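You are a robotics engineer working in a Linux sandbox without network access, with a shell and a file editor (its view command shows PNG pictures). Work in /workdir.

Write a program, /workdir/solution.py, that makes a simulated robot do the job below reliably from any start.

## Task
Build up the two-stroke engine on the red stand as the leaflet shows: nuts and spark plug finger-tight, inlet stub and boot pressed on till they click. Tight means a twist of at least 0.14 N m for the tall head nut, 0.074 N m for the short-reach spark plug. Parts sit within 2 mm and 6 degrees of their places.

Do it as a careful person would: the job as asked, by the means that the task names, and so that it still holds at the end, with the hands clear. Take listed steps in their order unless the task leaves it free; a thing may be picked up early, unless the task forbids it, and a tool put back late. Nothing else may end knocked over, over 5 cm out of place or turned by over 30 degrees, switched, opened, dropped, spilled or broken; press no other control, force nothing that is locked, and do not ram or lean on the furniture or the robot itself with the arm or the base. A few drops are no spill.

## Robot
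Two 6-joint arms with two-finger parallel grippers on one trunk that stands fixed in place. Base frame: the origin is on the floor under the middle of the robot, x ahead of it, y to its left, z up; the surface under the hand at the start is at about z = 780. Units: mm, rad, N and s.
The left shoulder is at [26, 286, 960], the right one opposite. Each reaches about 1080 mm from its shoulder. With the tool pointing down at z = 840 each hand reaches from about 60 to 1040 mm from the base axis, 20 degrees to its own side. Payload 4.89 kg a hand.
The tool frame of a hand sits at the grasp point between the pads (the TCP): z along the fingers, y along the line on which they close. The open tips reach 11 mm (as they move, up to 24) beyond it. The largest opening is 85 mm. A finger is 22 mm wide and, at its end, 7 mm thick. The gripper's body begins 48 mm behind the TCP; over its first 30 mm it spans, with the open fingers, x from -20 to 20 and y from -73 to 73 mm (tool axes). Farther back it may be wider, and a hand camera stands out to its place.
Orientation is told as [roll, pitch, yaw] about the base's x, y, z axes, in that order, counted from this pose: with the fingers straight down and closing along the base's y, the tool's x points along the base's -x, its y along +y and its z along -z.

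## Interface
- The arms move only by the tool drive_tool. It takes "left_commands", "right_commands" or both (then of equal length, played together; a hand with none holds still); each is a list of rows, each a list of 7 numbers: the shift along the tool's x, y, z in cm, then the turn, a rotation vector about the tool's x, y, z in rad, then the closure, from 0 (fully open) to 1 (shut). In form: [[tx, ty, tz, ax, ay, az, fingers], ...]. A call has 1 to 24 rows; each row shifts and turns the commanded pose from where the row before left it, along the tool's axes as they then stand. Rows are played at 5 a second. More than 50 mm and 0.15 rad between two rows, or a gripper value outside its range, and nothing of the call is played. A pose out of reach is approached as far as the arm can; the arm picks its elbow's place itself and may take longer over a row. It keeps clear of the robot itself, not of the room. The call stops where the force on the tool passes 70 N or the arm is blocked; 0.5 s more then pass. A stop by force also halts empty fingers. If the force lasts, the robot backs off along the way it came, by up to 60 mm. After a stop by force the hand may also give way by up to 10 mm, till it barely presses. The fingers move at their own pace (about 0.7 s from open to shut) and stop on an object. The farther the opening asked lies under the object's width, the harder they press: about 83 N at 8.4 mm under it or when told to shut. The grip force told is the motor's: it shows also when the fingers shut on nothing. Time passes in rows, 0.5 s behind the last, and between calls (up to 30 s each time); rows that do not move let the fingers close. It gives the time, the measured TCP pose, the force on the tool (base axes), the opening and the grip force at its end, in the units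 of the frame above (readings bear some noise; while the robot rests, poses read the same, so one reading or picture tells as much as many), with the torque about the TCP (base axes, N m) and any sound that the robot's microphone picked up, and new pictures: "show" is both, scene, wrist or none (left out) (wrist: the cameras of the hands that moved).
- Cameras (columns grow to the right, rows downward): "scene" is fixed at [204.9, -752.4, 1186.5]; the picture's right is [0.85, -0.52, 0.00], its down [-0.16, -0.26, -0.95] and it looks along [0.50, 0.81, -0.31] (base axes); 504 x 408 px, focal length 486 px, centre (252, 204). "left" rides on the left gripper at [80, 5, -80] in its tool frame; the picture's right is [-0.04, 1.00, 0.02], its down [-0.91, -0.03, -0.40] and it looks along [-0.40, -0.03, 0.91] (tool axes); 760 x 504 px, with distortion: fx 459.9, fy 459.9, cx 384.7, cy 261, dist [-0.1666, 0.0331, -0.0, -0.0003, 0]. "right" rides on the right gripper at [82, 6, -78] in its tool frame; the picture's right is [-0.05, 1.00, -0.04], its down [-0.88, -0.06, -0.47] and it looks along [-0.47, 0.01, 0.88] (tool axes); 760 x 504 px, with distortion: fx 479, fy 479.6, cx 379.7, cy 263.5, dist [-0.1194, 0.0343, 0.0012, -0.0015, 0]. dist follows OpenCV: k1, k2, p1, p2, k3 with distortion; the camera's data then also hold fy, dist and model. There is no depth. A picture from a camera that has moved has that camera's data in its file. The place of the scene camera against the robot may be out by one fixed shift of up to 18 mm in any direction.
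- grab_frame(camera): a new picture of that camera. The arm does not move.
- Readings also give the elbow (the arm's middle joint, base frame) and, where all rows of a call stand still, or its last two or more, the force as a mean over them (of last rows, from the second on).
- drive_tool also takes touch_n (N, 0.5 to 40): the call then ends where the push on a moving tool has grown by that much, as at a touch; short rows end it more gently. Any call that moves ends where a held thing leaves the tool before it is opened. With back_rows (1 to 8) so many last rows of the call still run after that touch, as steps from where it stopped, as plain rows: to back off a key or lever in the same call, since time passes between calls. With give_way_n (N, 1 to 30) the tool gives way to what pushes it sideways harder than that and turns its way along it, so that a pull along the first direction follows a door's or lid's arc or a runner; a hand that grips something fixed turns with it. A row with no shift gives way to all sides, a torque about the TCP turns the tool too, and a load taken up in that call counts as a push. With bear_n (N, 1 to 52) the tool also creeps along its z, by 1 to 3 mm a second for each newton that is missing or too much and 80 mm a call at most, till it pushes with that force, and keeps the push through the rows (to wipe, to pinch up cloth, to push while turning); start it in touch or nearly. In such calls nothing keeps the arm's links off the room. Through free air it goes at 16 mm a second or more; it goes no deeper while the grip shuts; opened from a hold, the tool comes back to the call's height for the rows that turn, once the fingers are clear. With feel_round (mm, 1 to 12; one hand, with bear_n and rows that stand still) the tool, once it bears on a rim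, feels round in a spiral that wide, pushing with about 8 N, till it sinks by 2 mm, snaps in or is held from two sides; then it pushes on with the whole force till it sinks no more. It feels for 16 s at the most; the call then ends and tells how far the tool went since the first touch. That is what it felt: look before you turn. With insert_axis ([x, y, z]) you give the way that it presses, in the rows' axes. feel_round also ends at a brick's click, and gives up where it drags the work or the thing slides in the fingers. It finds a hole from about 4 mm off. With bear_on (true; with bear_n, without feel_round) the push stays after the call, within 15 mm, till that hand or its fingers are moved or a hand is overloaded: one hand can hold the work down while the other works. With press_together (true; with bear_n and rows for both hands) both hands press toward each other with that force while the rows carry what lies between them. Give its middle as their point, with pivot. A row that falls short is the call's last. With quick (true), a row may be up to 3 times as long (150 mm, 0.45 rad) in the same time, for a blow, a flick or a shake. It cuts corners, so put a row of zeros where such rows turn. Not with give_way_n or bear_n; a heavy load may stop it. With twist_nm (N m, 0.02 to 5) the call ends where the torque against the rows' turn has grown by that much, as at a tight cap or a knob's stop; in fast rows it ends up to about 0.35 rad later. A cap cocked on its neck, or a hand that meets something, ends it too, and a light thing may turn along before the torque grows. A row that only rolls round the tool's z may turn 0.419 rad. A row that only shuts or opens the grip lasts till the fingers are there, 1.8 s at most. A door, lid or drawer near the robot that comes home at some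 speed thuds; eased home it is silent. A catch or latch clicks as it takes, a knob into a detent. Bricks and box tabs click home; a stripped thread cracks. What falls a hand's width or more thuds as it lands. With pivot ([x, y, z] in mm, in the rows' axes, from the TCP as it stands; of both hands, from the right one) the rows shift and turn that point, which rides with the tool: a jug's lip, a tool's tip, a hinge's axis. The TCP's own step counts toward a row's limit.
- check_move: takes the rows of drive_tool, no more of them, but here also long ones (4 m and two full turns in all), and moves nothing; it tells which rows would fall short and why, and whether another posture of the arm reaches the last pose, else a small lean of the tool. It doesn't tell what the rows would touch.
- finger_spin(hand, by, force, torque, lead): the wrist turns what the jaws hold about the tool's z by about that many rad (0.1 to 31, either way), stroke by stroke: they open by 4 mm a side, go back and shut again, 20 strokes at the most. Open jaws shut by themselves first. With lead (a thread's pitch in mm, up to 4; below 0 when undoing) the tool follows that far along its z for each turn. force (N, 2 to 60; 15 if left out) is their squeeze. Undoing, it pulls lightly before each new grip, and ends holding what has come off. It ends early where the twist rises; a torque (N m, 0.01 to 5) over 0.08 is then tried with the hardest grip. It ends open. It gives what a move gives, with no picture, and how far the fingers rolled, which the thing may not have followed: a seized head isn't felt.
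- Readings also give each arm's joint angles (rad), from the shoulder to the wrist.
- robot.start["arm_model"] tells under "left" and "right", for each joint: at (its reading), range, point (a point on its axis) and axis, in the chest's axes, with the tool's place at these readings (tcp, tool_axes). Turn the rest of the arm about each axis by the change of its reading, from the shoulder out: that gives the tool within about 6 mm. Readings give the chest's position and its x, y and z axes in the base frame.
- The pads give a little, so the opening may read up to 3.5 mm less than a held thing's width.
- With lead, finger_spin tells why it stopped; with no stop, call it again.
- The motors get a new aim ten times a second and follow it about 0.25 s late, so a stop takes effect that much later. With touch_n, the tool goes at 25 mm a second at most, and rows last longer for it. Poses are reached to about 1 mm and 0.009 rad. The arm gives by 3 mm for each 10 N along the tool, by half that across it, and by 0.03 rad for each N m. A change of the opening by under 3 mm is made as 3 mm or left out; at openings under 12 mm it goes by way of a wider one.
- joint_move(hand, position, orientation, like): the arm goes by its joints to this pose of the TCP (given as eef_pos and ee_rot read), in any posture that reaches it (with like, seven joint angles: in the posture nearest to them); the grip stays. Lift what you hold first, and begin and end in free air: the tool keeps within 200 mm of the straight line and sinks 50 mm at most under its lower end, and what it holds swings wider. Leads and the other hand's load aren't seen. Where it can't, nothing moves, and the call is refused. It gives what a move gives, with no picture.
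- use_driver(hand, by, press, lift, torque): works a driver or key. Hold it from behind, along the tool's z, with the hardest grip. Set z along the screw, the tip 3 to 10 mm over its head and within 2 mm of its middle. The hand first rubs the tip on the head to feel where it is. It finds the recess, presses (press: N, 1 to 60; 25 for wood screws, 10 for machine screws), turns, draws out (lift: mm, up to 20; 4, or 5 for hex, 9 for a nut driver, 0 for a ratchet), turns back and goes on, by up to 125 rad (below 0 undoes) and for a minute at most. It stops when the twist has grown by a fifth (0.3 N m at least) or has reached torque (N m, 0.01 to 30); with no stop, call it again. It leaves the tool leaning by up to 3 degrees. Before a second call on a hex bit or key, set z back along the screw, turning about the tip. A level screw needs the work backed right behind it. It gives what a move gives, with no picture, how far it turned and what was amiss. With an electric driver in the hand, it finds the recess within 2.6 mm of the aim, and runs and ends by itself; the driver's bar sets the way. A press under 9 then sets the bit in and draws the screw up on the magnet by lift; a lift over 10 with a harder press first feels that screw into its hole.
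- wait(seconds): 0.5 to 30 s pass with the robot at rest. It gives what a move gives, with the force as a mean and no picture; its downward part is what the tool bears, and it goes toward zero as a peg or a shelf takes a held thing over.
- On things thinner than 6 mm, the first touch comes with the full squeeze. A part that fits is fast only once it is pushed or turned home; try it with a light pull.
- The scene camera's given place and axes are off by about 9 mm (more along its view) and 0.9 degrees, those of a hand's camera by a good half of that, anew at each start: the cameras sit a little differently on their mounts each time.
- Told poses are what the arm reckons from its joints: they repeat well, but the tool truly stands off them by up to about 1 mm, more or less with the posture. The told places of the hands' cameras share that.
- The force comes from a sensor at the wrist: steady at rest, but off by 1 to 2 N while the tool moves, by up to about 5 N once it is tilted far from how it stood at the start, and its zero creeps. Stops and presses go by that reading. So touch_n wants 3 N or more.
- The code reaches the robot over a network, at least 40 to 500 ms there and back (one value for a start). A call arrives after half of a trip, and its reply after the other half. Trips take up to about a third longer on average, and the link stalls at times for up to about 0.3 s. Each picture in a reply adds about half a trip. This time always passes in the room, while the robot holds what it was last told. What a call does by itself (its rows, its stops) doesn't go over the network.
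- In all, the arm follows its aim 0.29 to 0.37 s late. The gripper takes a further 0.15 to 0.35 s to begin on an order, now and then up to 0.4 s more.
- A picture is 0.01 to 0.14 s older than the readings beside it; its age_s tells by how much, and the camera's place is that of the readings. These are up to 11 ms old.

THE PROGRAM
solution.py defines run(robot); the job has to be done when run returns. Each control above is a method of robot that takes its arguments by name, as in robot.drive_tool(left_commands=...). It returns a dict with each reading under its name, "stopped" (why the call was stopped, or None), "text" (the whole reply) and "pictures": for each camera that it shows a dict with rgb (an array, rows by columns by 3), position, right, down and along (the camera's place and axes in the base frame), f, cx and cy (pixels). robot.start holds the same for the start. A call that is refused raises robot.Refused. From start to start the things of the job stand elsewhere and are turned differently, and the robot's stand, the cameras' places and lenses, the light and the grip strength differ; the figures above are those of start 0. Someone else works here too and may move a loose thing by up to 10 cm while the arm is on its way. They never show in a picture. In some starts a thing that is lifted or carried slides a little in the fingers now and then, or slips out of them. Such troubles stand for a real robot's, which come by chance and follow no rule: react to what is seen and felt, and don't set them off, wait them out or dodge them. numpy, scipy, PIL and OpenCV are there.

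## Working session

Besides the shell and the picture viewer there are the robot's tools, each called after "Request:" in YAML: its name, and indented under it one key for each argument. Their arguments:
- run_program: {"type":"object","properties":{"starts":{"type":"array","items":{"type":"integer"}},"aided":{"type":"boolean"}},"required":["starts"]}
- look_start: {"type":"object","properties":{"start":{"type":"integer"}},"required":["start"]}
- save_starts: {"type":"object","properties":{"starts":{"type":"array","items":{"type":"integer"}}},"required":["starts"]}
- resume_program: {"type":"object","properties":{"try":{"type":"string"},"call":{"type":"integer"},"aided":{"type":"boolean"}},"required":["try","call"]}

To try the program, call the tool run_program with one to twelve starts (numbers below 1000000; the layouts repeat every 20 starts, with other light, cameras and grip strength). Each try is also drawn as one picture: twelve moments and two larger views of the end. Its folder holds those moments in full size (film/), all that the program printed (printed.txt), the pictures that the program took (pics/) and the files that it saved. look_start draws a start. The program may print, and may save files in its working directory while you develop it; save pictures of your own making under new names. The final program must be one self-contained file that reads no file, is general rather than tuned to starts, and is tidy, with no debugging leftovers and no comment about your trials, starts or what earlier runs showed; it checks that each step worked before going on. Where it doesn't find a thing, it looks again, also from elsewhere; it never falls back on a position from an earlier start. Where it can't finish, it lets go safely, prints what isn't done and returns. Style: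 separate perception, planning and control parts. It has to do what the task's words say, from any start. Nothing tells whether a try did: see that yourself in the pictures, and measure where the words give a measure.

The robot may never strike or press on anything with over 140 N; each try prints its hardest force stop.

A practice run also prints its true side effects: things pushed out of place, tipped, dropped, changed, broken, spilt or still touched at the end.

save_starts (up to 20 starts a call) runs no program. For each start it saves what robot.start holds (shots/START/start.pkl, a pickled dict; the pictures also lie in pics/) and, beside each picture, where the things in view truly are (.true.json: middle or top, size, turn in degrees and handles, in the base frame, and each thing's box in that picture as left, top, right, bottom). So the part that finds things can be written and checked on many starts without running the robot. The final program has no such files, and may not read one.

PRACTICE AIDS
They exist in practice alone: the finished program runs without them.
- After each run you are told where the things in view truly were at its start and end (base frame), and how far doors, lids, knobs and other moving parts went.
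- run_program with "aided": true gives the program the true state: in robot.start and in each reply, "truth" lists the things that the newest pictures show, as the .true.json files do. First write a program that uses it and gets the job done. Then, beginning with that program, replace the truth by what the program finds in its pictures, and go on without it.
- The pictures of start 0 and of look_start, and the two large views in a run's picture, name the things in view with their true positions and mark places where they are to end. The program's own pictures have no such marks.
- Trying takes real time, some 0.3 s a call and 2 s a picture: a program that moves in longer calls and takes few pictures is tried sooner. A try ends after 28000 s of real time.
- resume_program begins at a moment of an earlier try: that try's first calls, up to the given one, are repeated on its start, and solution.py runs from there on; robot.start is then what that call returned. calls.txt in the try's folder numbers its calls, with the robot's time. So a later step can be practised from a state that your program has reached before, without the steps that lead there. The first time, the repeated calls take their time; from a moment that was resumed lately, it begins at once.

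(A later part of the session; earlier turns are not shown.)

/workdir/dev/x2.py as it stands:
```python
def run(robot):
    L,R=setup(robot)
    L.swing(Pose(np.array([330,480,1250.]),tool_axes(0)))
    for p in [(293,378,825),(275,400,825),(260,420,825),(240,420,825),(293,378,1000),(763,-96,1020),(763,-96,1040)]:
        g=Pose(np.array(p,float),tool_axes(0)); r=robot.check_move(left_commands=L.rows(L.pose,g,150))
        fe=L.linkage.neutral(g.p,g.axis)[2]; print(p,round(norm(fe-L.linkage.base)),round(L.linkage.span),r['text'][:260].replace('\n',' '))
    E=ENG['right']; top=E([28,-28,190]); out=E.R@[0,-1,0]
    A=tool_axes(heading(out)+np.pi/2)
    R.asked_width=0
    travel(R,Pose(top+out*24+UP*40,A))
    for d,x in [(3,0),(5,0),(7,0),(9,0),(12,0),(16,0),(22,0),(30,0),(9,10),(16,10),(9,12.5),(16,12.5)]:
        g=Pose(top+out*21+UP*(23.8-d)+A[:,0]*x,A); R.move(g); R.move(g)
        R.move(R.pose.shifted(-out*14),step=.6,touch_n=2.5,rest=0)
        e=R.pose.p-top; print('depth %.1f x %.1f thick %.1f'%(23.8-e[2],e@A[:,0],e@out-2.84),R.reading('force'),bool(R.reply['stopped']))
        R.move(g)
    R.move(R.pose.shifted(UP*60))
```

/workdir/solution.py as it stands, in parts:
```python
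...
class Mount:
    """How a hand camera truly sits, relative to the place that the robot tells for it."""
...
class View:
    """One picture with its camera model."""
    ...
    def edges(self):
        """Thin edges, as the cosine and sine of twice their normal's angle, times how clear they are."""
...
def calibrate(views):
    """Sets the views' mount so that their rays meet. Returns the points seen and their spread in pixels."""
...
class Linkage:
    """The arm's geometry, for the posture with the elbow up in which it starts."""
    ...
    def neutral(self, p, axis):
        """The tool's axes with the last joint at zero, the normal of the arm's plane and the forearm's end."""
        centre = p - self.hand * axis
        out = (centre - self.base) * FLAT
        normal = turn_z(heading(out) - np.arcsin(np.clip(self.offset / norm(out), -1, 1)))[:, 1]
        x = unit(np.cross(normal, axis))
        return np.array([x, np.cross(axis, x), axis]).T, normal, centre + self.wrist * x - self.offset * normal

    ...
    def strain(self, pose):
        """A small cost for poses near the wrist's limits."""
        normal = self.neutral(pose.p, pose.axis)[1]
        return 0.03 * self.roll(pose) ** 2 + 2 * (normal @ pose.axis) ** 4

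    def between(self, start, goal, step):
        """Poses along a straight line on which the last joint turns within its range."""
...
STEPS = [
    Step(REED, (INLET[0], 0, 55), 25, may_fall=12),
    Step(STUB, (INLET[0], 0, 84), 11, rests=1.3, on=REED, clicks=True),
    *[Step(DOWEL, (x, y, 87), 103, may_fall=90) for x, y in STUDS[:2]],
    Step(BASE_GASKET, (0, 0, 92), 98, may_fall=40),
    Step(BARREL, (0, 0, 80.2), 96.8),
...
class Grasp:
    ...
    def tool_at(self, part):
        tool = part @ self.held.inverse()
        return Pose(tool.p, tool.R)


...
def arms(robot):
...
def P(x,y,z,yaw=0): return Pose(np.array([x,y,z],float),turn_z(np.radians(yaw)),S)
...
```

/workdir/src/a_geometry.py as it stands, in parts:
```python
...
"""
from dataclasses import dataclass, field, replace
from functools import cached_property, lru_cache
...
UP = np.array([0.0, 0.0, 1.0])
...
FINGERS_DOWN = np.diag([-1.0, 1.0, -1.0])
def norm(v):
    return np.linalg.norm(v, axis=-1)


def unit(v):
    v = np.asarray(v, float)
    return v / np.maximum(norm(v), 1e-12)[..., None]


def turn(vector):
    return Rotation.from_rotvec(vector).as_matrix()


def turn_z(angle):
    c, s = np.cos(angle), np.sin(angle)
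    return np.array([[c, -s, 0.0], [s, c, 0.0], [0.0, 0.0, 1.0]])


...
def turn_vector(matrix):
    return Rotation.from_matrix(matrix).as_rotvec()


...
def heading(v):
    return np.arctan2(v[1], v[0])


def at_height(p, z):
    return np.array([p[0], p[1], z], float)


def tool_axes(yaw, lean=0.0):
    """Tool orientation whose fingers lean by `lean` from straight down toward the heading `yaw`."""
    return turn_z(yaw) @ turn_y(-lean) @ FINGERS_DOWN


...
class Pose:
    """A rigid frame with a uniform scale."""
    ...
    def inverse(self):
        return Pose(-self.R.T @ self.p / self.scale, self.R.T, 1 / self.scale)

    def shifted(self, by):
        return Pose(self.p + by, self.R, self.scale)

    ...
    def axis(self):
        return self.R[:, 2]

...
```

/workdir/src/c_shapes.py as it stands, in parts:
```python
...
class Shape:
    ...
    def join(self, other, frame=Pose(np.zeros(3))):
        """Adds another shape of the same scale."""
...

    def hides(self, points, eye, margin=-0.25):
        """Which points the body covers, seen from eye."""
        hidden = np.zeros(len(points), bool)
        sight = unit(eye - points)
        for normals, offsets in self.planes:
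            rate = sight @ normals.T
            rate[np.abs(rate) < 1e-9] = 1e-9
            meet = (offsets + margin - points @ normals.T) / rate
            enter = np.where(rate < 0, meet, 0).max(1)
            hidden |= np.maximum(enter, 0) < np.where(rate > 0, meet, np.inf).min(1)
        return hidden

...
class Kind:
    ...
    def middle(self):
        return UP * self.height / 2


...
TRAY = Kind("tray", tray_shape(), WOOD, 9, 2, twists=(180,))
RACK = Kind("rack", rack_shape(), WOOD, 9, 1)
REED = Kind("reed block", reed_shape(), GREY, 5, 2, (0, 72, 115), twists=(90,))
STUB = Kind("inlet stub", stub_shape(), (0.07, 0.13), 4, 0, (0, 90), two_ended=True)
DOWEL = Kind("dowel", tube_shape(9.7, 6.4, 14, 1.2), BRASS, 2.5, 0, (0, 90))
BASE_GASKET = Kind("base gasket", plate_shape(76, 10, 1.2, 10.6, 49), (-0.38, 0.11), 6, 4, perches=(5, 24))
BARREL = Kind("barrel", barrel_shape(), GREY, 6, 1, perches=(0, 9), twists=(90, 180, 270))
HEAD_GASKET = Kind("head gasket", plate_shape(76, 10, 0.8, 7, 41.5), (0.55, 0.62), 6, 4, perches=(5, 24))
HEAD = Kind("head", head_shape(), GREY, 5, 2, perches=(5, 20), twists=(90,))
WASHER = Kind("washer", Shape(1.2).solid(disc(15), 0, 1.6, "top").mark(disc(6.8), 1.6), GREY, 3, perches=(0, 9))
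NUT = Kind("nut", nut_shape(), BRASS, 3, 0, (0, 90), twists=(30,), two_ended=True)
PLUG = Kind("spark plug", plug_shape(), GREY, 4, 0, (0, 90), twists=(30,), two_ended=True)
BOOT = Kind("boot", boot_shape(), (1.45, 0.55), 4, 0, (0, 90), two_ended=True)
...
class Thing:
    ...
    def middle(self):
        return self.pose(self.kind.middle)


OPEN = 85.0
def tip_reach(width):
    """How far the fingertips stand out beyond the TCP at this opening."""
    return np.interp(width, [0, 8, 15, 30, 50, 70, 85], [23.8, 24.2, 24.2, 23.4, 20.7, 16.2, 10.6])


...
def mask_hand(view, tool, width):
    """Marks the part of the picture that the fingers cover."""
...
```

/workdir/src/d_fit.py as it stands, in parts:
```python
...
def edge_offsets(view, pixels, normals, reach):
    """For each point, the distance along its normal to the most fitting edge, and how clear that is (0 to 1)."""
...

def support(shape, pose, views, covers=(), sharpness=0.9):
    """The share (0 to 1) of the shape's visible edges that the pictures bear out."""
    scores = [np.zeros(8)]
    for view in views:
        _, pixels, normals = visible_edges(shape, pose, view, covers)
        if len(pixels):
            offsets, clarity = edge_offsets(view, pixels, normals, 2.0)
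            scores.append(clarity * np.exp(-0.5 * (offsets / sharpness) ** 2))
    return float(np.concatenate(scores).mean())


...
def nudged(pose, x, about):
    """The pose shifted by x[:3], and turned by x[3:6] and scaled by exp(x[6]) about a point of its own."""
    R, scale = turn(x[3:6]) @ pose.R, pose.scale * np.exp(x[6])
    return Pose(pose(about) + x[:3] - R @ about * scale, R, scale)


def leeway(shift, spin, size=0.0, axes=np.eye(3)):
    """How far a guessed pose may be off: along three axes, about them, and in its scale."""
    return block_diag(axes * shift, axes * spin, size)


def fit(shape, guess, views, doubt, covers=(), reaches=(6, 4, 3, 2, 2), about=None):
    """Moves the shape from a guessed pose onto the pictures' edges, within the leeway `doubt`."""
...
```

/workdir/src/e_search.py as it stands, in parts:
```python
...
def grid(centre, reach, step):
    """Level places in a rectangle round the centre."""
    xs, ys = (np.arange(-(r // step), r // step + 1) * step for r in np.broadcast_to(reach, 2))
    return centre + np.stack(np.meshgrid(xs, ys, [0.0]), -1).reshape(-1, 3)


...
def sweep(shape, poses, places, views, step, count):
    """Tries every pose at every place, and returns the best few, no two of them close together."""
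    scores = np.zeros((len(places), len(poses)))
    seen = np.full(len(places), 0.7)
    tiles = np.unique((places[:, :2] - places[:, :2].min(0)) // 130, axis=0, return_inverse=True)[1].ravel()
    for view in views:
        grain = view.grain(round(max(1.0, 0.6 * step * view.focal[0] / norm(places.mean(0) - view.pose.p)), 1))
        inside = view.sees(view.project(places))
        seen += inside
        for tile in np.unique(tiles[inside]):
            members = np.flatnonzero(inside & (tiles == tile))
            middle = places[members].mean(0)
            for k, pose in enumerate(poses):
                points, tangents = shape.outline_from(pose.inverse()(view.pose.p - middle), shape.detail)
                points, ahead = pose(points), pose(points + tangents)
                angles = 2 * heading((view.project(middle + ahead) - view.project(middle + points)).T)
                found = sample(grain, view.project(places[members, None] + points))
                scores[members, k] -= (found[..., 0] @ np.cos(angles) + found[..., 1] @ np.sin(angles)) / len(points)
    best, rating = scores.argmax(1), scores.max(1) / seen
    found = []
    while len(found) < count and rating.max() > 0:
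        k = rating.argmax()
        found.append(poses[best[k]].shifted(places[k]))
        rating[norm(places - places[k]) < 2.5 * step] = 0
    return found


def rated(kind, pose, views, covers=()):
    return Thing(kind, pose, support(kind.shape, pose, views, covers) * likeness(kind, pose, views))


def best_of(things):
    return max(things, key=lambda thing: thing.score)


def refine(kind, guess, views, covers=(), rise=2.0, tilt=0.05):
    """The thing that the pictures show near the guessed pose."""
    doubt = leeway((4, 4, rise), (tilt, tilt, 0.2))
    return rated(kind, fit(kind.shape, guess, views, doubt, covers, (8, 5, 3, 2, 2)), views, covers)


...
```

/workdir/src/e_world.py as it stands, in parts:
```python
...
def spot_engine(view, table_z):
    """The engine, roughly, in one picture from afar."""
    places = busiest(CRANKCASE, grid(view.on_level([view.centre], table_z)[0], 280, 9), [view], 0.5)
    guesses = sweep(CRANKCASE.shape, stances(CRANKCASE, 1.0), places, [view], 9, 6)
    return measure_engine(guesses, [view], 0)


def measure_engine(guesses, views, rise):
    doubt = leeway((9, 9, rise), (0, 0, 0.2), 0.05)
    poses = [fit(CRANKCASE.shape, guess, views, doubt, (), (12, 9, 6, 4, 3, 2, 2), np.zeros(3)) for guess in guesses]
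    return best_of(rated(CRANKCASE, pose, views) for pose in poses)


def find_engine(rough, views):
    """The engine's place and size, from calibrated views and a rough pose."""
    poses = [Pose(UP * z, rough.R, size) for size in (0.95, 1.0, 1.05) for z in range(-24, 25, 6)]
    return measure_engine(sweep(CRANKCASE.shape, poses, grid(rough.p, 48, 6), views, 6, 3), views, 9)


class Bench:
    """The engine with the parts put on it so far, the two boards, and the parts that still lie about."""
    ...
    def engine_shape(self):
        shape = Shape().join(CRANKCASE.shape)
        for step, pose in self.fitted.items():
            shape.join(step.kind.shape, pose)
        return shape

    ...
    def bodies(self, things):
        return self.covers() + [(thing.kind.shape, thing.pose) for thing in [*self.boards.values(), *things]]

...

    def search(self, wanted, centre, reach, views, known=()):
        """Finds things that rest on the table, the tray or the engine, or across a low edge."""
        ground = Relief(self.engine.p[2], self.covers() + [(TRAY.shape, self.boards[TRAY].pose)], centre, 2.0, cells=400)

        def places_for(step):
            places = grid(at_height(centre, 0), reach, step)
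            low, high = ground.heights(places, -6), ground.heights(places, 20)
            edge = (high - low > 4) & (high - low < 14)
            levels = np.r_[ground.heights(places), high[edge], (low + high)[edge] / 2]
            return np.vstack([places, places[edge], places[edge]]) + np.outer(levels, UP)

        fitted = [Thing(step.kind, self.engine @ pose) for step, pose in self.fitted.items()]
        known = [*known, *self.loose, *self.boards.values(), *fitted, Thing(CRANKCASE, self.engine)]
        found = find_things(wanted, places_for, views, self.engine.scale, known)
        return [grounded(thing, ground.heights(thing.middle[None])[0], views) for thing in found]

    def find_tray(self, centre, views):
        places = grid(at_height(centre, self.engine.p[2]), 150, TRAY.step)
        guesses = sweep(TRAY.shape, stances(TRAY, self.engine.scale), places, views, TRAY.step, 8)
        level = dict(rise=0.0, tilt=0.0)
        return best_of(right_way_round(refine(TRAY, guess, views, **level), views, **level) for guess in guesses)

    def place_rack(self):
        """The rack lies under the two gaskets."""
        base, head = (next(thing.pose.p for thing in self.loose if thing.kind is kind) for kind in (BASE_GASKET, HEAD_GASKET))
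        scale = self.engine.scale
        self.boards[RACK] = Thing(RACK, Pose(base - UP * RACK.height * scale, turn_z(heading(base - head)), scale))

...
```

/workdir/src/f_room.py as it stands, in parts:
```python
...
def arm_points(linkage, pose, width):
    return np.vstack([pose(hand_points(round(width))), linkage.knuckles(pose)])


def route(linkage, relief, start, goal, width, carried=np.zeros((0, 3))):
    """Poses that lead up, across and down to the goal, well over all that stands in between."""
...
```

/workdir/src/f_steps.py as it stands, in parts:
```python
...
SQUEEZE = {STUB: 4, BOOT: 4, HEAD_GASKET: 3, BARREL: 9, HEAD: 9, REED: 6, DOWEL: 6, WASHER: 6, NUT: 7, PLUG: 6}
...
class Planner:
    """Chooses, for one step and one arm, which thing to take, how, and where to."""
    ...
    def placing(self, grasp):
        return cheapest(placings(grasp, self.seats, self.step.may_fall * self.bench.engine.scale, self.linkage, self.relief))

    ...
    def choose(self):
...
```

```bash
cd /workdir && python3 - <<'E'
s=open('src/c_shapes.py').read()
s=s.replace('''    def hides(self''','''    def near(self, point, radius):
        """The same body, with only the edges round a point."""
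        part, keep = copy(self), norm(self.edges[:, 0] - point) < radius
        part.edges, part.sharp = self.edges[keep], self.sharp[keep]
        return part

    def hides(self''')
open('src/c_shapes.py','w').write(s)
s=open('src/a_geometry.py').read()
s=s.replace("from dataclasses","from copy import copy\nfrom dataclasses")
open('src/a_geometry.py','w').write(s)

s=open('src/e_search.py').read()
s+='''def look_again(thing, view, covers):
    """The thing as one close picture shows it, if it has stayed within a finger's breadth of where it was."""
    kind, pose = thing.kind, thing.pose
    doubt = leeway((3, 3, 0.0), (0, 0, 0.2 * bool(kind.folds or pose.tilt > 0.3)))
    guesses = [pose] + sweep(kind.shape, [pose], grid(np.zeros(3), 10, 2), [view], 2, 2)
    poses = [fit(kind.shape, guess, [view], doubt, covers, (10, 7, 5, 3, 2, 2)) for guess in guesses]
    seen = best_of(rated(kind, pose, [view], covers) for pose in poses)
    if kind.two_ended and abs(pose.axis[2]) < 0.15:
        swapped = nudged(seen.pose, np.r_[0, 0, 0, UP * np.pi, 0], kind.middle)
        other = rated(kind, fit(kind.shape, swapped, [view], doubt, covers), [view], covers)
        return other if other.score > 1.1 * seen.score else seen
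    return seen


def in_fingers(kind, held, tool, upright, view):
    """The thing in the fingers, in the tool's frame. `upright` are the room's axes in that frame as it was gripped."""
    guess = tool @ held
    snug = leeway((0.7, 0.7, 0.01), (0.001, 0.001, 0.03), axes=tool.R @ upright)
    best = rated(kind, fit(kind.shape, guess, [view], snug, (), (8, 6, 4, 3, 2, 2)), [view])
    return replace(best, pose=tool.inverse() @ best.pose)


'''
s=s.replace("    scores = np.zeros((len(places), len(poses)))\n","    lead = poses[0](shape.edges[:, 0].mean(0)) if norm(poses[0].p) > 200 else np.zeros(3)\n    scores = np.zeros((len(places), len(poses)))\n") if False else s
s=s.replace("sweep(kind.shape, [pose], grid(np.zeros(3), 10, 2), [view], 2, 2)","sweep(kind.shape, [pose.shifted(-thing.middle)], grid(thing.middle, 10, 2), [view], 2, 2)")
open('src/e_search.py','w').write(s)

s=open('src/d_fit.py').read()
s=s.replace('''def support(shape, pose, views, covers=(), sharpness=0.9):''','''def support(shape, pose, views, covers=()):''')
s=s.replace('''            offsets, clarity = edge_offsets(view, pixels, normals, 2.0)
''','''            sharpness = max(0.9, 0.35 * view.focal[0] / norm(pose.p - view.pose.p))
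            offsets, clarity = edge_offsets(view, pixels, normals, round(2 * sharpness))
''')
open('src/d_fit.py','w').write(s)

s=open('src/e_world.py').read()
s=s.replace('''    def search(self''','''    def follow_engine(self, views, about, covers=(), shift=4.0):
        """Corrects the engine's pose by what the pictures show of it round a point: its stand can slide."""
        about = self.engine.inverse()(about)
        shape = self.engine_shape().near(about, 110)
        doubt = leeway((shift, shift, 0.0), (0, 0, shift / 100))
        reaches = (12, 8, 5, 3, 2, 2) if shift > 1 else (4, 3, 2, 2)
        poses = [self.engine, fit(shape, self.engine, views, doubt, covers, reaches, about)]
        self.engine = max(poses, key=lambda pose: support(shape, pose, views, covers))

    def on_seat(self, step, views):
        """The part that the pictures show on the step's seat, or on the way down to it."""
        kind, seat, covers = step.kind, self.seat(step), self.covers()
        doubt = leeway((1, 1, 2), (0.01, 0.01, 0.3 if kind.twists and not kind.folds else 0.03))
        heights = np.arange(0, min(step.meets, 13), 3)
        guesses = [seat @ Pose(UP * z, turn_z(np.radians(twist))) for z in heights
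                   for twist in (0, *kind.twists * (not kind.folds))]
        return best_of(rated(kind, fit(kind.shape, guess, views, doubt, covers, (4, 3, 2, 2)), views, covers)
                       for guess in guesses)

    def search(self''')
open('src/e_world.py','w').write(s)

s=open('src/f_room.py').read()
s+='''def viewpoints(linkage, camera, target, distance, angles):
    """Tool poses within reach that turn the camera on the target. Each pair of angles is a yaw and a lean."""
    outward = heading(target - linkage.base)
    for yaw, lean in angles:
        R = tool_axes(outward + yaw, lean)
        pose = Pose(target - R @ camera(unit([0, -0.12, 1]) * distance), R)
        if linkage.reaches(pose):
            yield pose


'''
open('src/f_room.py','w').write(s)
E
cat > src/g_arm.py <<'E'
# =====================================================================================
# Control: one arm
# =====================================================================================

class Setback(Exception):
    """Something did not go as planned; it may be tried again."""


class Arm:
    def __init__(self, robot, side):
        self.robot, self.side = robot, side
        self.mount = Mount()
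        self.linkage = Linkage(robot.start["arm_model"][side], robot.start["chest position"])
        self.reply = robot.start
        self.asked_width = min(self.width, OPEN)
        self.clicked = False
        view = View(robot.start["pictures"][side], self.mount)
        self.camera, self.focal = self.pose.inverse() @ view.pose, view.focal[0]

    def reading(self, name):
        return np.array(self.reply[f"{self.side}_{name}"], float)

    @property
    def pose(self):
        R = Rotation.from_euler("xyz", self.reading("ee_rot")).as_matrix() @ FINGERS_DOWN
        return Pose(self.reading("eef_pos"), R)

    @property
    def width(self):
        return float(self.reading("width"))

    @property
    def squeeze(self):
        return float(self.reading("finger_force"))

    @property
    def closure(self):
        return 1 - self.asked_width / OPEN

    def rows(self, start, goal, step=45.0, angle=0.14):
        """Rows that carry the tool along a straight line."""
        spin, shift = turn_vector(start.R.T @ goal.R), goal.p - start.p
        count = int(np.ceil(max(norm(shift) / step, norm(spin) / angle, 1)))
        return [[*((start.R @ turn(spin * k / count)).T @ shift / count / 10), *(spin / count), self.closure]
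                for k in range(count)]

    def still(self, count):
        return [[0.0] * 6 + [self.closure]] * count

    def drive(self, rows, **options):
        """Plays the rows. Returns why they were stopped, or None."""
        for first in range(0, len(rows), 24):
            commands = np.array(rows[first:first + 24], float).tolist()
            self.reply = self.robot.drive_tool(**{f"{self.side}_commands": commands}, **options)
            self.clicked |= bool(re.search(r"heard:.*(snap|click)", self.reply["text"]))
            if self.reply["stopped"]:
                break
        return self.reply["stopped"]

    def move(self, goal, step=45.0, **options):
        return self.drive(self.rows(self.pose, goal, step), **options)

    def rise(self, by, step=25.0, **options):
        return self.move(self.pose.shifted(UP * by), step, **options)

    def settle(self, goal):
        """Goes to a pose close by, as exactly as the arm can."""
        for _ in range(4):
            self.move(goal, 15.0)
            miss = goal.p - self.pose.p
            if norm(miss[:2]) < 0.35 and abs(miss[2]) < 1:
                return
        if norm(miss) > 2.5:
            raise Setback("the hand does not get to its place")

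    def swing(self, goals, step=45.0):
        """Moves through free air, turning the hand the way that its last joint allows."""
        rows, at = [], self.pose
        for goal in goals:
            if norm(goal.p - at.p) + 100 * norm(turn_vector(goal.R.T @ at.R)) > 1 or goal is goals[-1]:
                for pose in self.linkage.between(at, goal, step):
                    rows += self.rows(at, pose, 49.0, 0.148)
                    at = pose
                rows += self.still(1)
        if self.drive(rows):
            raise Setback(self.reply["stopped"])

    def roll(self, angle, lead=0.0, step=0.41, **options):
        """Turns about the tool's own axis, advancing by `lead` for each turn."""
        count = int(np.ceil(abs(angle) / step + 1e-6))
        row = [0, 0, lead * angle / (2 * np.pi) / count / 10, 0, 0, angle / count, self.closure]
        return self.drive([row] * count, **options)

    def grip(self, width):
        self.asked_width = float(np.clip(width, 0, OPEN))
        self.drive(self.still(1))

    def grip_lightly(self, width):
        """Closes on a thing that buckles, a little further each time, till the pads just bear on it."""
        asked = width + 0.6
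        for _ in range(30):
            self.grip(asked)
            if 1.2 < self.squeeze < 3.6:
                return
            asked += 0.25 if self.squeeze >= 3.6 else -0.2
            if asked < width - 3:
                break
            self.grip(asked + 5)
        raise Setback("the fingers get no light hold")

    def tighten(self, pitch, torque):
        """Turns what is between the fingers till it resists with this torque. Returns whether it did."""
        self.reply = self.robot.finger_spin(hand=self.side, by=4.0, force=25, torque=torque, lead=pitch)
        self.asked_width = min(self.width, OPEN)
        return "torque asked" in (self.reply["stopped"] or "")

    def picture(self):
        view = View(self.robot.grab_frame(camera=self.side)["pictures"][self.side], self.mount)
        mask_hand(view, self.pose, self.width)
        return view


E
sed -i 's/^from copy import copy/import re\nfrom copy import copy/' src/a_geometry.py
cat > src/h_looks.py <<'E'
# =====================================================================================
# Control: getting about and looking
# =====================================================================================

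ROUND_ENGINE = [(-1.3, 0.2), (0, 0.65), (0, -0.4), (1.3, 0.2), (0.6, 0.5), (0, 0.15), (-0.6, 0.5), (-0.9, 0.8), (0.9, 0.8)]
FROM_ABOVE = [(1.4, -0.1), (0, 0.2), (0, -0.9), (-1.4, -0.1), (-0.7, 0.1), (0.7, 0.1), (0, -0.3), (0, 0.5)]
CLOSE_PAIR = [(-0.7, 0.15), (0.7, 0.15), (0.6, 0.5), (-0.6, 0.5), (0, 0.6)]
SMALL_PARTS = {REED: 1, STUB: 1, DOWEL: 2, WASHER: 4, NUT: 4, PLUG: 1, BOOT: 1}
LARGE_PARTS = {BASE_GASKET: 1, BARREL: 1, HEAD_GASKET: 1, HEAD: 1}
TABLE_Z = 780.0                 # roughly; only for aiming the first pictures
SURE = 0.36                     # score from which a thing counts as seen


class Unfinished(Exception):
    """The job cannot go on."""


class Scout:
    """Moves one hand at a time over the bench, and keeps what is known of the bench up to date."""

    def __init__(self, robot):
        self.arms = {side: Arm(robot, side) for side in ("left", "right")}
        self.arm, self.bench = self.arms["left"], None

    def use(self, side):
        """Goes on with this hand, with the other one out of its way."""
        if self.arm.side != side:
            self.park()
            self.arm = self.arms[side]

    def park(self):
        self.go(Pose(self.arm.linkage.base * [1, 1.15, 1] + [270, 0, 290], tool_axes(0)))

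    def go(self, goal, carried=np.zeros((0, 3))):
        arm = self.arm
        if self.bench is None:
            top = max(arm.pose.p[2], goal.p[2], TABLE_Z + 300)
            arm.swing([Pose(at_height(pose.p, top), pose.R) for pose in (arm.pose, goal)] + [goal])
        else:
            relief = self.bench.relief(self.bench.engine.p, 2.0)
            arm.swing(route(arm.linkage, relief, arm.pose, goal, arm.asked_width, carried), 32 if len(carried) else 45)

    def look(self, target, distance, angles, count):
        """Pictures of the target from the first so many of these angles that the hand can get to."""
        arm, views = self.arm, []
        arm.asked_width = OPEN
        relief = self.bench and self.bench.relief(self.bench.engine.p, 2.0)
        for pose in viewpoints(arm.linkage, arm.camera, target, distance, angles):
            if len(views) < count and not (relief and relief.rise(arm_points(arm.linkage, pose, OPEN), 16) > -10):
                self.go(pose)
                views.append(arm.picture())
        return views

    def look_over(self, centre, count=4):
        return self.look(at_height(centre, self.bench.engine.p[2]), 0.72 * self.arm.focal, FROM_ABOVE, count)

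    def survey(self):
        """Calibrates both hands' cameras and finds the engine, the boards and the parts."""
        self.use("right")
        rough = self.seek_engine()
        engine_views = self.look(rough(UP * 90), 310, ROUND_ENGINE, 5)
        calibrate(engine_views)
        self.bench = bench = Bench(find_engine(rough, engine_views).pose)
        tray, tray_views = self.seek_tray()
        tray_views += self.look_over(tray.pose.p)
        calibrate(engine_views + tray_views)
        engine = measure_engine([bench.engine], engine_views, 9)
        if engine.score < 0.45:
            raise Unfinished("the engine is not seen clearly")
        bench.engine = engine.pose
        guess = Pose(at_height(tray.pose.p, bench.engine.p[2]), tray.pose.R, bench.engine.scale)
        bench.boards[TRAY] = refine(TRAY, guess, tray_views, rise=0.0, tilt=0.0)
        self.note(bench.search(SMALL_PARTS, guess.p, 210, tray_views))

    def survey_left(self):
        self.use("left")
        bench = self.bench
        centre = bench.engine.p + [-30, 260, 0]
        views = self.look(centre, 0.95 * self.arm.focal, [(0, -0.3), (0, 0), (0, 0.3)], 1) + self.look_over(centre)
        calibrate(views + self.look(bench.engine(UP * 90), 310, ROUND_ENGINE, 4))
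        self.note(bench.search(LARGE_PARTS, centre, (260, 190), views))

    def note(self, things):
        self.bench.loose += [thing for thing in things if thing.score > SURE]
        if RACK not in self.bench.boards and {BASE_GASKET, HEAD_GASKET} <= {thing.kind for thing in self.bench.loose}:
            self.bench.place_rack()

    def seek_engine(self):
        for x, y in ((600, 0), (450, 0), (750, 0), (600, -200), (600, 200)):
            for view in self.look(np.array([x, y, TABLE_Z]), 540, [(-0.5, 0.1), (0, 0.35)], 1):
                engine = spot_engine(view, TABLE_Z)
                if engine.score > 0.42:
                    return engine.pose
        raise Unfinished("the engine is not found")

    def seek_tray(self):
        for shift in ((-40, -260, 0), (-160, -260, 0), (80, -260, 0), (-40, -420, 0)):
            centre = self.bench.engine.p + shift
            views = self.look(centre, 0.95 * self.arm.focal, [(0, -0.3), (0, 0), (0, 0.3)], 1)
            tray = views and self.bench.find_tray(centre, views)
            if tray and tray.score > 0.45:
                return tray, views
        raise Unfinished("the tray is not found")

    def seek(self, kind, last_seen=None):
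        """Looks for one more thing of a kind: where it was last seen, then over the boards and round the engine."""
        bench = self.bench
        tray, engine = bench.boards[TRAY].pose.p, bench.engine.p
        home = tray if kind in SMALL_PARTS else engine + [-30, 260, 0]
        centres = [home, engine] + [home + [x, y, 0] for x in (-110, 110) for y in (-110, 110)]
        for centre in centres if last_seen is None else [last_seen] + centres:
            views = self.look_over(centre)
            found = [thing for thing in bench.search({kind: 1}, centre, 220, views) if thing.score > SURE]
            if found:
                return self.note(found)
        raise Unfinished(f"the {kind.name} is not found")

    def inspect(self, step):
        """Looks at the step's seat. Returns the part's pose relative to the seat, or None if it isn't there."""
        bench = self.bench
        target = bench.seat(step)(UP * step.kind.height)
        views = self.look(target, 200, CLOSE_PAIR, 2)
        bench.follow_engine(views, target, [(step.kind.shape, bench.seat(step))])
        seen = bench.on_seat(step, views)
        return bench.seat(step).inverse() @ seen.pose if seen.score > 0.25 else None


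E
cat > src/i_hands.py <<'E'
# =====================================================================================
# Control: handling the parts
# =====================================================================================

STROKE = 5.2                    # turn of the wrist in one stroke
SPIN_GRIPS = {NUT: (14.0, 10.0), PLUG: (12.4, 41.0)}   # width, and height of the fingertips over the part's foot
PRESS_OPENINGS = {STUB: 20.0, BOOT: 0.0}


class Moved(Setback):
    """The thing no longer lies as it did."""


@dataclass
class Load:
    """A thing in the fingers."""
    thing: Thing                # as it lay before
    grasp: Grasp
    upright: np.ndarray         # the room's axes in the tool's frame, as it was gripped

    @property
    def points(self):
        return self.grasp.held(self.thing.kind.shape.skin)


class Fitter(Scout):
    def __init__(self, robot):
        super().__init__(robot)
        self.load = None

    def take(self, thing, grasp):
        """Picks the thing up, after a last look from just above it."""
        arm, bench, kind = self.arm, self.bench, thing.kind
        tool = grasp.tool_at(thing.pose)
        clear = bench.relief(thing.middle, 1.0).rise(arm_points(arm.linkage, tool, grasp.width), 6)
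        arm.asked_width = grasp.opening
        self.go(tool.shifted(UP * (clear + 14)))
        seen = look_again(thing, arm.picture(), bench.bodies([]))
        if seen.score < 0.3:
            bench.loose.remove(thing)
            raise Moved(f"the {kind.name} is gone from its place")
        thing.pose = seen.pose
        if norm(grasp.tool_at(thing.pose).p - tool.p) > 4:
            raise Moved(f"the {kind.name} has moved")
        tool = grasp.tool_at(thing.pose)
        arm.settle(tool.shifted(UP * (clear + 3)))
        for _ in range(2):
            if arm.pose.p[2] > tool.p[2] + 0.5:
                arm.move(tool, 4.0, touch_n=4)
        if arm.pose.p[2] > tool.p[2] + 2:
            raise Setback(f"the fingers don't get down to the {kind.name}")
        gripped = arm.pose
        if kind in SQUEEZE:
            arm.grip(grasp.width - SQUEEZE[kind])
        else:
            arm.grip_lightly(grasp.width)
        bench.loose.remove(thing)
        if arm.squeeze < 1:
            raise Setback(f"the fingers missed the {kind.name}")
        held = gripped.inverse() @ thing.pose
        held.p[1] = grasp.held.p[1]
        self.load = Load(thing, replace(grasp, held=held), gripped.R.T)
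        arm.rise(40, 8.0)
        self.look_in_hand()

    def look_in_hand(self):
        """Sees how the load sits in the fingers now. Returns the picture."""
        arm, load = self.arm, self.load
        if arm.squeeze < 0.7:
            raise Setback(f"the {load.thing.kind.name} slipped out")
        view = arm.picture()
        seen = in_fingers(load.thing.kind, load.grasp.held, arm.pose, load.upright, view)
        if seen.score > 0.3 and load.thing.kind is not BOOT:
            load.grasp.held = seen.pose
        return view

    def let_go(self, rise):
        self.arm.grip(self.load.grasp.width + 7)
        self.load = None
        self.arm.rise(rise)

    def put_down(self, pose):
        """Sets the load down gently, so that it comes to rest in this pose."""
        arm, load = self.arm, self.load
        tool = load.grasp.tool_at(pose)
        self.go(tool.shifted(UP * 20), load.points)
        arm.move(tool.shifted(-UP * 0.5), 3.0, touch_n=4)
        self.bench.loose.append(Thing(load.thing.kind, pose))
        self.let_go(30)

    def put_on(self, step, placing):
        """Carries the load over its seat, lines it up by sight, lowers it and lets go."""
        arm, bench, load = self.arm, self.bench, self.load
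        scale = bench.engine.scale
        turned = Pose(UP * step.rests, bench.engine.R.T @ placing.part.R)
        meets = (step.meets - step.rests) * scale
        self.go(load.grasp.tool_at(placing.part).shifted(UP * (meets + 14)), load.points)
        view = self.look_in_hand()
        covers = [(step.kind.shape, arm.pose @ load.grasp.held)]
        bench.follow_engine([view], bench.seat(step)(UP * step.meets), covers, 0.3)
        home = load.grasp.tool_at(bench.seat(step) @ turned)
        arm.settle(home.shifted(UP * (meets + 2.5)))
        height = self.lower(home, meets, placing.fall)
        if height > max(placing.fall + 2, meets - 6, 1.3):
            raise Setback(f"the {step.kind.name} does not go on")
        self.let_go(meets - height + 25)

    def lower(self, home, meets, fall):
        """Lowers the load toward the tool's home pose, feeling past what is in the way. Returns the height left."""
        arm = self.arm
        end = fall + 0.5 if fall > 0.6 else -1.5

        def height():
            return arm.pose.p[2] - home.p[2]

        for _ in range(6):
            entering = height() > meets - 4
            stopped = arm.rise((max(end, meets - 6) if entering else end) - height(), 2.0 if entering else 5.0, touch_n=4.5)
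            if stopped and height() > fall + 1.3:
                before = height()
                arm.drive(arm.still(4), bear_n=8)
                if height() > max(before - 1.5, fall + 1.3):
                    arm.drive(arm.still(3), bear_n=8, feel_round=3)
                    if height() > before - 1.5:
                        break
            if height() < fall + 1.3:
                break
        return height()

    def press_home(self, step):
        """Presses on the part's top with the fingertips till it clicks."""
        arm, seat = self.arm, self.bench.seat(step)
        arm.asked_width = PRESS_OPENINGS[step.kind] * seat.scale
        top = seat(UP * step.kind.height) + UP * tip_reach(arm.asked_width)
        tool = upright_over(top, arm.asked_width, arm.linkage, self.bench.relief(top, 1.0))
        self.go(tool.shifted(UP * (step.meets + 8)))
        arm.settle(tool.shifted(UP * (step.meets + 4)))
        arm.move(tool.shifted(-UP * 3), 4.0, touch_n=5)
        for force in (18, 36, 52, 52):
            if not arm.clicked and arm.pose.p[2] > tool.p[2] - 2.5:
                arm.drive(arm.still(6), bear_n=force)
        arm.rise(30)
        if not arm.clicked:
            raise Setback(f"the {step.kind.name} did not click")

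    def screw_home(self, step, height):
        """Runs the part down its thread from this height over its seat, and tightens it."""
        arm, seat = self.arm, self.bench.seat(step)
        width, tips = np.multiply(SPIN_GRIPS[step.kind], seat.scale)
        place = seat.p + UP * (tips + tip_reach(width))
        wound_back = Pose(place, arm.linkage.neutral(place, -UP)[0] @ turn_z(-STROKE / 2))
        arm.asked_width = width + 7
        self.go(wound_back.shifted(UP * (height + step.kind.height - tips + 12)))
        arm.settle(wound_back.shifted(UP * (height + step.kind.height - tips + 5)))
        if arm.move(wound_back.shifted(UP * height), 4.0, touch_n=6):
            raise Setback(f"the fingers don't get round the {step.kind.name}")
        for _ in range(14):
            arm.settle(wound_back.shifted(UP * height))
            arm.grip(width - 3.5)
            if arm.squeeze < 3:
                raise Setback(f"the {step.kind.name} is not on its thread")
            snug = arm.roll(STROKE, step.pitch, twist_nm=0.12)
            arm.grip(width + 6)
            turned = arm.linkage.roll(arm.pose) + STROKE / 2
            height = max(0.0, height - step.pitch * turned / (2 * np.pi))
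            arm.roll(STROKE / 2 - turned if snug else -turned)
            if snug and arm.tighten(step.pitch, step.torque):
                return arm.rise(step.kind.height - tips + 15)
            if snug:
                arm.roll(-STROKE / 2 - arm.linkage.roll(arm.pose))
        raise Setback(f"the {step.kind.name} does not get tight")

    def free_hand(self):
        """After a setback: lifts the hand clear, and puts back what it still holds."""
        arm = self.arm
        if not self.load or arm.squeeze < 0.7:
            self.load = None
            arm.grip(arm.width + 7)
        arm.rise(30, 10.0)
        if self.load:
            self.put_down(self.load.thing.pose)


E
cat > src/j_job.py <<'E'
# =====================================================================================
# The job
# =====================================================================================

def bring_part(fitter, step):
    """Takes one part of the step's kind to its seat, if need be by way of a free spot."""
    bench, last_seen = fitter.bench, None
    for _ in range(8):
        if not any(thing.kind is step.kind for thing in bench.loose):
            fitter.seek(step.kind, last_seen)
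        transfer = Planner(bench, step, fitter.arm.linkage).choose()
        if not transfer.thing:
            raise Unfinished(f"the fingers cannot get at the {step.kind.name}")
        last_seen = transfer.thing.middle
        try:
            fitter.take(transfer.thing, transfer.grasp)
        except Moved as news:
            print(f"  {news}")
            continue
        if transfer.to_seat:
            return fitter.put_on(step, transfer.placing)
        fitter.put_down(transfer.placing.part)
    raise Setback(f"the {step.kind.name} could not be taken")


def carry_out(fitter, step):
    """Does one step of the leaflet, and sees that the part sits as it should."""
    fitter.use("right" if step.kind in SMALL_PARTS else "left")
    fitter.arm.clicked = False
    offset = None
    for _ in range(4):
        fastened = False
        try:
            if offset is None:
                bring_part(fitter, step)
            if step.clicks:
                fitter.press_home(step)
            if step.pitch:
                fitter.screw_home(step, (offset.p[2] if offset else step.rests) * fitter.bench.engine.scale)
            fastened = True
        except Setback as setback:
            print(f"  {setback}")
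            fitter.free_hand()
        offset = fitter.inspect(step)
        if offset and (fastened or not (step.clicks or step.pitch)):
            fitter.bench.fitted[step] = fitter.bench.engine.inverse() @ fitter.bench.seat(step) @ offset
            return
    raise Unfinished(f"the {step.kind.name} does not get onto its seat")


def run(robot):
    fitter = Fitter(robot)
    try:
        fitter.survey()
        fitter.survey_left()
        for step in STEPS:
            carry_out(fitter, step)
            print(f"{step.kind.name}: on")
    except (Unfinished, Setback, robot.Refused) as reason:
        left = [step.kind.name for step in STEPS if not fitter.bench or step not in fitter.bench.fitted]
        print(f"Stopped: {reason}. Not done: {', '.join(left)}.")
    fitter.park()
E
cat >> src/f_room.py <<'E'
def upright_over(place, width, linkage, relief):
    """The pose with the fingers straight down at this place that leaves the hand the most room."""
    poses = filter(linkage.reaches, (Pose(place, tool_axes(yaw)) for yaw in np.arange(0, 6.2, 0.26)))
    return min(poses, key=lambda pose: max(0.0, relief.rise(arm_points(linkage, pose, width), 10)) + linkage.strain(pose))


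E
cat > dev/dbg.py <<'E'


# ---- development helpers
import pickle, time
np.set_printoptions(precision=2,suppress=True,linewidth=200)
LOG=[]; STATE={}
def T3(p): return (p.p,p.R,p.scale)
def ps(p): return '%s y%.1f t%.1f'%(p.p,np.degrees(p.yaw),np.degrees(p.tilt))
def wrapf(owner,name,after,before=None):
    g=globals(); f=g[name] if owner is None else getattr(owner,name)
    def w(*a,**k):
        b=before(*a,**k) if before else None
        r=f(*a,**k); after(r,b,*a,**k); return r
    if owner is None: g[name]=w
    else: setattr(owner,name,w)
def mark(views,tag,kind,pose,score=0):
    for v in views: v.log['fits'].append((tag,kind,T3(pose),score))
def _pic(v,b,a):
    v.log=dict(side=a.side,tool=(a.pose.p,a.pose.R),width=a.width,fits=[],tag='',t=a.reply['time_s'],step=STATE.get('step',-1),truth=STATE.get('truth')); LOG.append(v.log)
wrapf(Arm,'picture',_pic)
def _drive(r,b,a,rows,**k):
    if k or r:
        h=re.search(r'heard:.*',a.reply['text'])
        print('      %.0f %s d%s F%s Tz%.2f w%.1f/%.0f %s %s'%(a.reply['time_s'],','.join('%s%g'%(n[:2],x) for n,x in k.items()),(a.pose.p-b).round(1),a.reading('force'),a.reading('wrist_torque')[2],a.width,a.squeeze,'STOP' if r and ('changed by' in r or 'grew by' in r) else (r or '')[:110],h.group(0) if h else ''))
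    elif 'heard:' in a.reply['text']: print('      %.0f'%a.reply['time_s'],re.search(r'heard:.*',a.reply['text']).group(0))
wrapf(Arm,'drive',_drive,lambda a,*x,**k:a.pose.p)
wrapf(Arm,'tighten',lambda r,b,a,*x:print('    tighten',r,a.reply.get('fingers rolled'),a.reply['stopped'] if not r else ''))
wrapf(Arm,'grip_lightly',lambda r,b,a,w:print('    light w %.1f asked %.1f reads %.1f f %.1f'%(w,a.asked_width,a.width,a.squeeze)))
wrapf(None,'calibrate',lambda r,b,V:print('  cal',len(V),len(r[0]),'%.2f'%r[1],V[0].mount.error.p,turn_vector(V[0].mount.error.R)*1000))
wrapf(None,'measure_engine',lambda r,b,g,V,x:print('  engine %.2f'%r.score,ps(r.pose),'s %.4f'%r.pose.scale))
def _search(r,b,s,w,c,re_,V,*x):
    print('  search',' '.join('%s%.0f'%(t.kind.name[:2],t.score*100) for t in r))
    for t in r: mark(V,'search',t.kind.name,t.pose,t.score)
wrapf(Bench,'search',_search)
def _again(r,b,t,v,c): print('    again #%d %.2f'%(len(LOG)-1,r.score),r.middle-t.middle,'%.0f deg'%np.degrees(norm(turn_vector(r.pose.R@t.pose.R.T)))); mark([v],'again',t.kind.name,r.pose,r.score)
wrapf(None,'look_again',_again)
def _fing(r,b,k,h,tool,u,v,*x):
    a=STATE['f'].arm; print('    hand #%d %.2f'%(len(LOG)-1,r.score),r.middle-h(k.middle),np.degrees(turn_vector(r.pose.R@h.R.T)).round(1),'w%.1f/%.0f'%(a.width,a.squeeze)); mark([v],'hand',k.name,tool@r.pose,r.score)
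wrapf(None,'in_fingers',_fing)
def _foll(r,b,s,V,about,*x,**k): print('    follow',s.engine(b.inverse()(about))-about,'%.2f'%np.degrees(s.engine.yaw-b.yaw)); mark(V,'follow','engine',s.engine)
wrapf(Bench,'follow_engine',_foll,lambda s,*a,**k:s.engine)
def _seat(r,b,s,st,V): print('    seat #%d %.2f'%(len(LOG)-1,r.score),ps(s.seat(st).inverse()@r.pose)); mark(V,'seat',st.kind.name,r.pose,r.score)
wrapf(Bench,'on_seat',_seat)
def _choose(t,b,p):
    if t.thing: g=t.grasp.grip; print('    plan %s %s %.1f/%.1f a%.2f h%g p%g s%g%s open %.1f fall %.1f'%('seat' if t.to_seat else 'DETOUR '+t.thing.kind.name,t.thing.middle.round(),t.cost,t.grasp.cost,g.angle,g.height,g.past,g.aside,' E'*g.endwise,t.grasp.opening-t.grasp.width,t.placing.fall))
wrapf(Planner,'choose',_choose)
wrapf(Fitter,'lower',lambda r,b,f,home,m,fall,*x:print('    lower aim',b,'left %.1f meets %.1f fall %.1f'%(r,m,fall)),lambda f,home,*x:(f.arm.pose.p-home.p)[:2])
def dump(f):
    b=f.bench
    return dict(engine=T3(b.engine),fitted=[(STEPS.index(s),T3(p)) for s,p in b.fitted.items()],boards=[(t.kind.name,T3(t.pose)) for t in b.boards.values()],loose=[(t.kind.name,T3(t.pose)) for t in b.loose],side=f.arm.side,mounts={k:T3(a.mount.error) for k,a in f.arms.items()},call=STATE['calls'],model=STATE['model'])
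def save():
    f=STATE['f']; pickle.dump(dict(log=LOG,states=STATE['states'],mounts={k:T3(a.mount.error) for k,a in f.arms.items()}),open('log.pkl','wb'))
def _carry(f,st):
    STATE['step']=k=STEPS.index(st); STATE['states'][k]=dump(f); save()
    print('STEP',k,st.kind.name,'t %.0f call %d real %.0f'%(f.arm.reply['time_s'],STATE['calls'],time.time()-STATE['t0']))
    if k>=globals().get('STOP_AT',99): raise Unfinished('dev stop')
wrapf(None,'carry_out',lambda *a:0,_carry)
wrapf(Fitter,'__init__',lambda r,b,f,robot:STATE.update(f=f))
class Spy:
    def __init__(s,r): s._r=r; s.start=r.start; s.Refused=r.Refused
    def __getattr__(s,n):
        def f(**k):
            STATE['calls']+=1; r=getattr(s._r,n)(**k)
            if n=='grab_frame': STATE['truth']=r.get('truth')
            return r
        return f
_run=run
def run(robot):
    STATE.update(calls=0,states={},t0=time.time())
    R=globals().get('RESUME')
    if R:
        K={k.name:k for k in list(globals().values()) if isinstance(k,Kind)}; P=lambda t:Pose(np.array(t[0]),np.array(t[1]),t[2])
        robot.start['arm_model']=R['model']; robot.start['pictures']={s:robot.grab_frame(camera=s)['pictures'][s] for s in ('left','right')}; STATE['calls']=R['call']+2
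        def survey(f):
            f.bench=b=Bench(P(R['engine'])); b.fitted={STEPS[i]:P(p) for i,p in R['fitted']}; b.boards={K[n]:Thing(K[n],P(p)) for n,p in R['boards']}; b.loose=[Thing(K[n],P(p),.6) for n,p in R['loose']]; f.arm=f.arms[R['side']]
            for k,a in f.arms.items(): a.mount.error=P(R['mounts'][k])
        Scout.survey=survey; Scout.survey_left=lambda f:0
        co=carry_out; globals()['carry_out']=lambda f,st:st in f.bench.fitted or co(f,st)
    STATE['model']=robot.start['arm_model']
    try: _run(Spy(robot))
    finally: save(); print('END real %.0f'%(time.time()-STATE['t0']))
E
echo "STOP_AT=99" > dev/x2.py; ./mk.sh dev/x2.py; wc -l solution.py
```

```text
1866 solution.py
```

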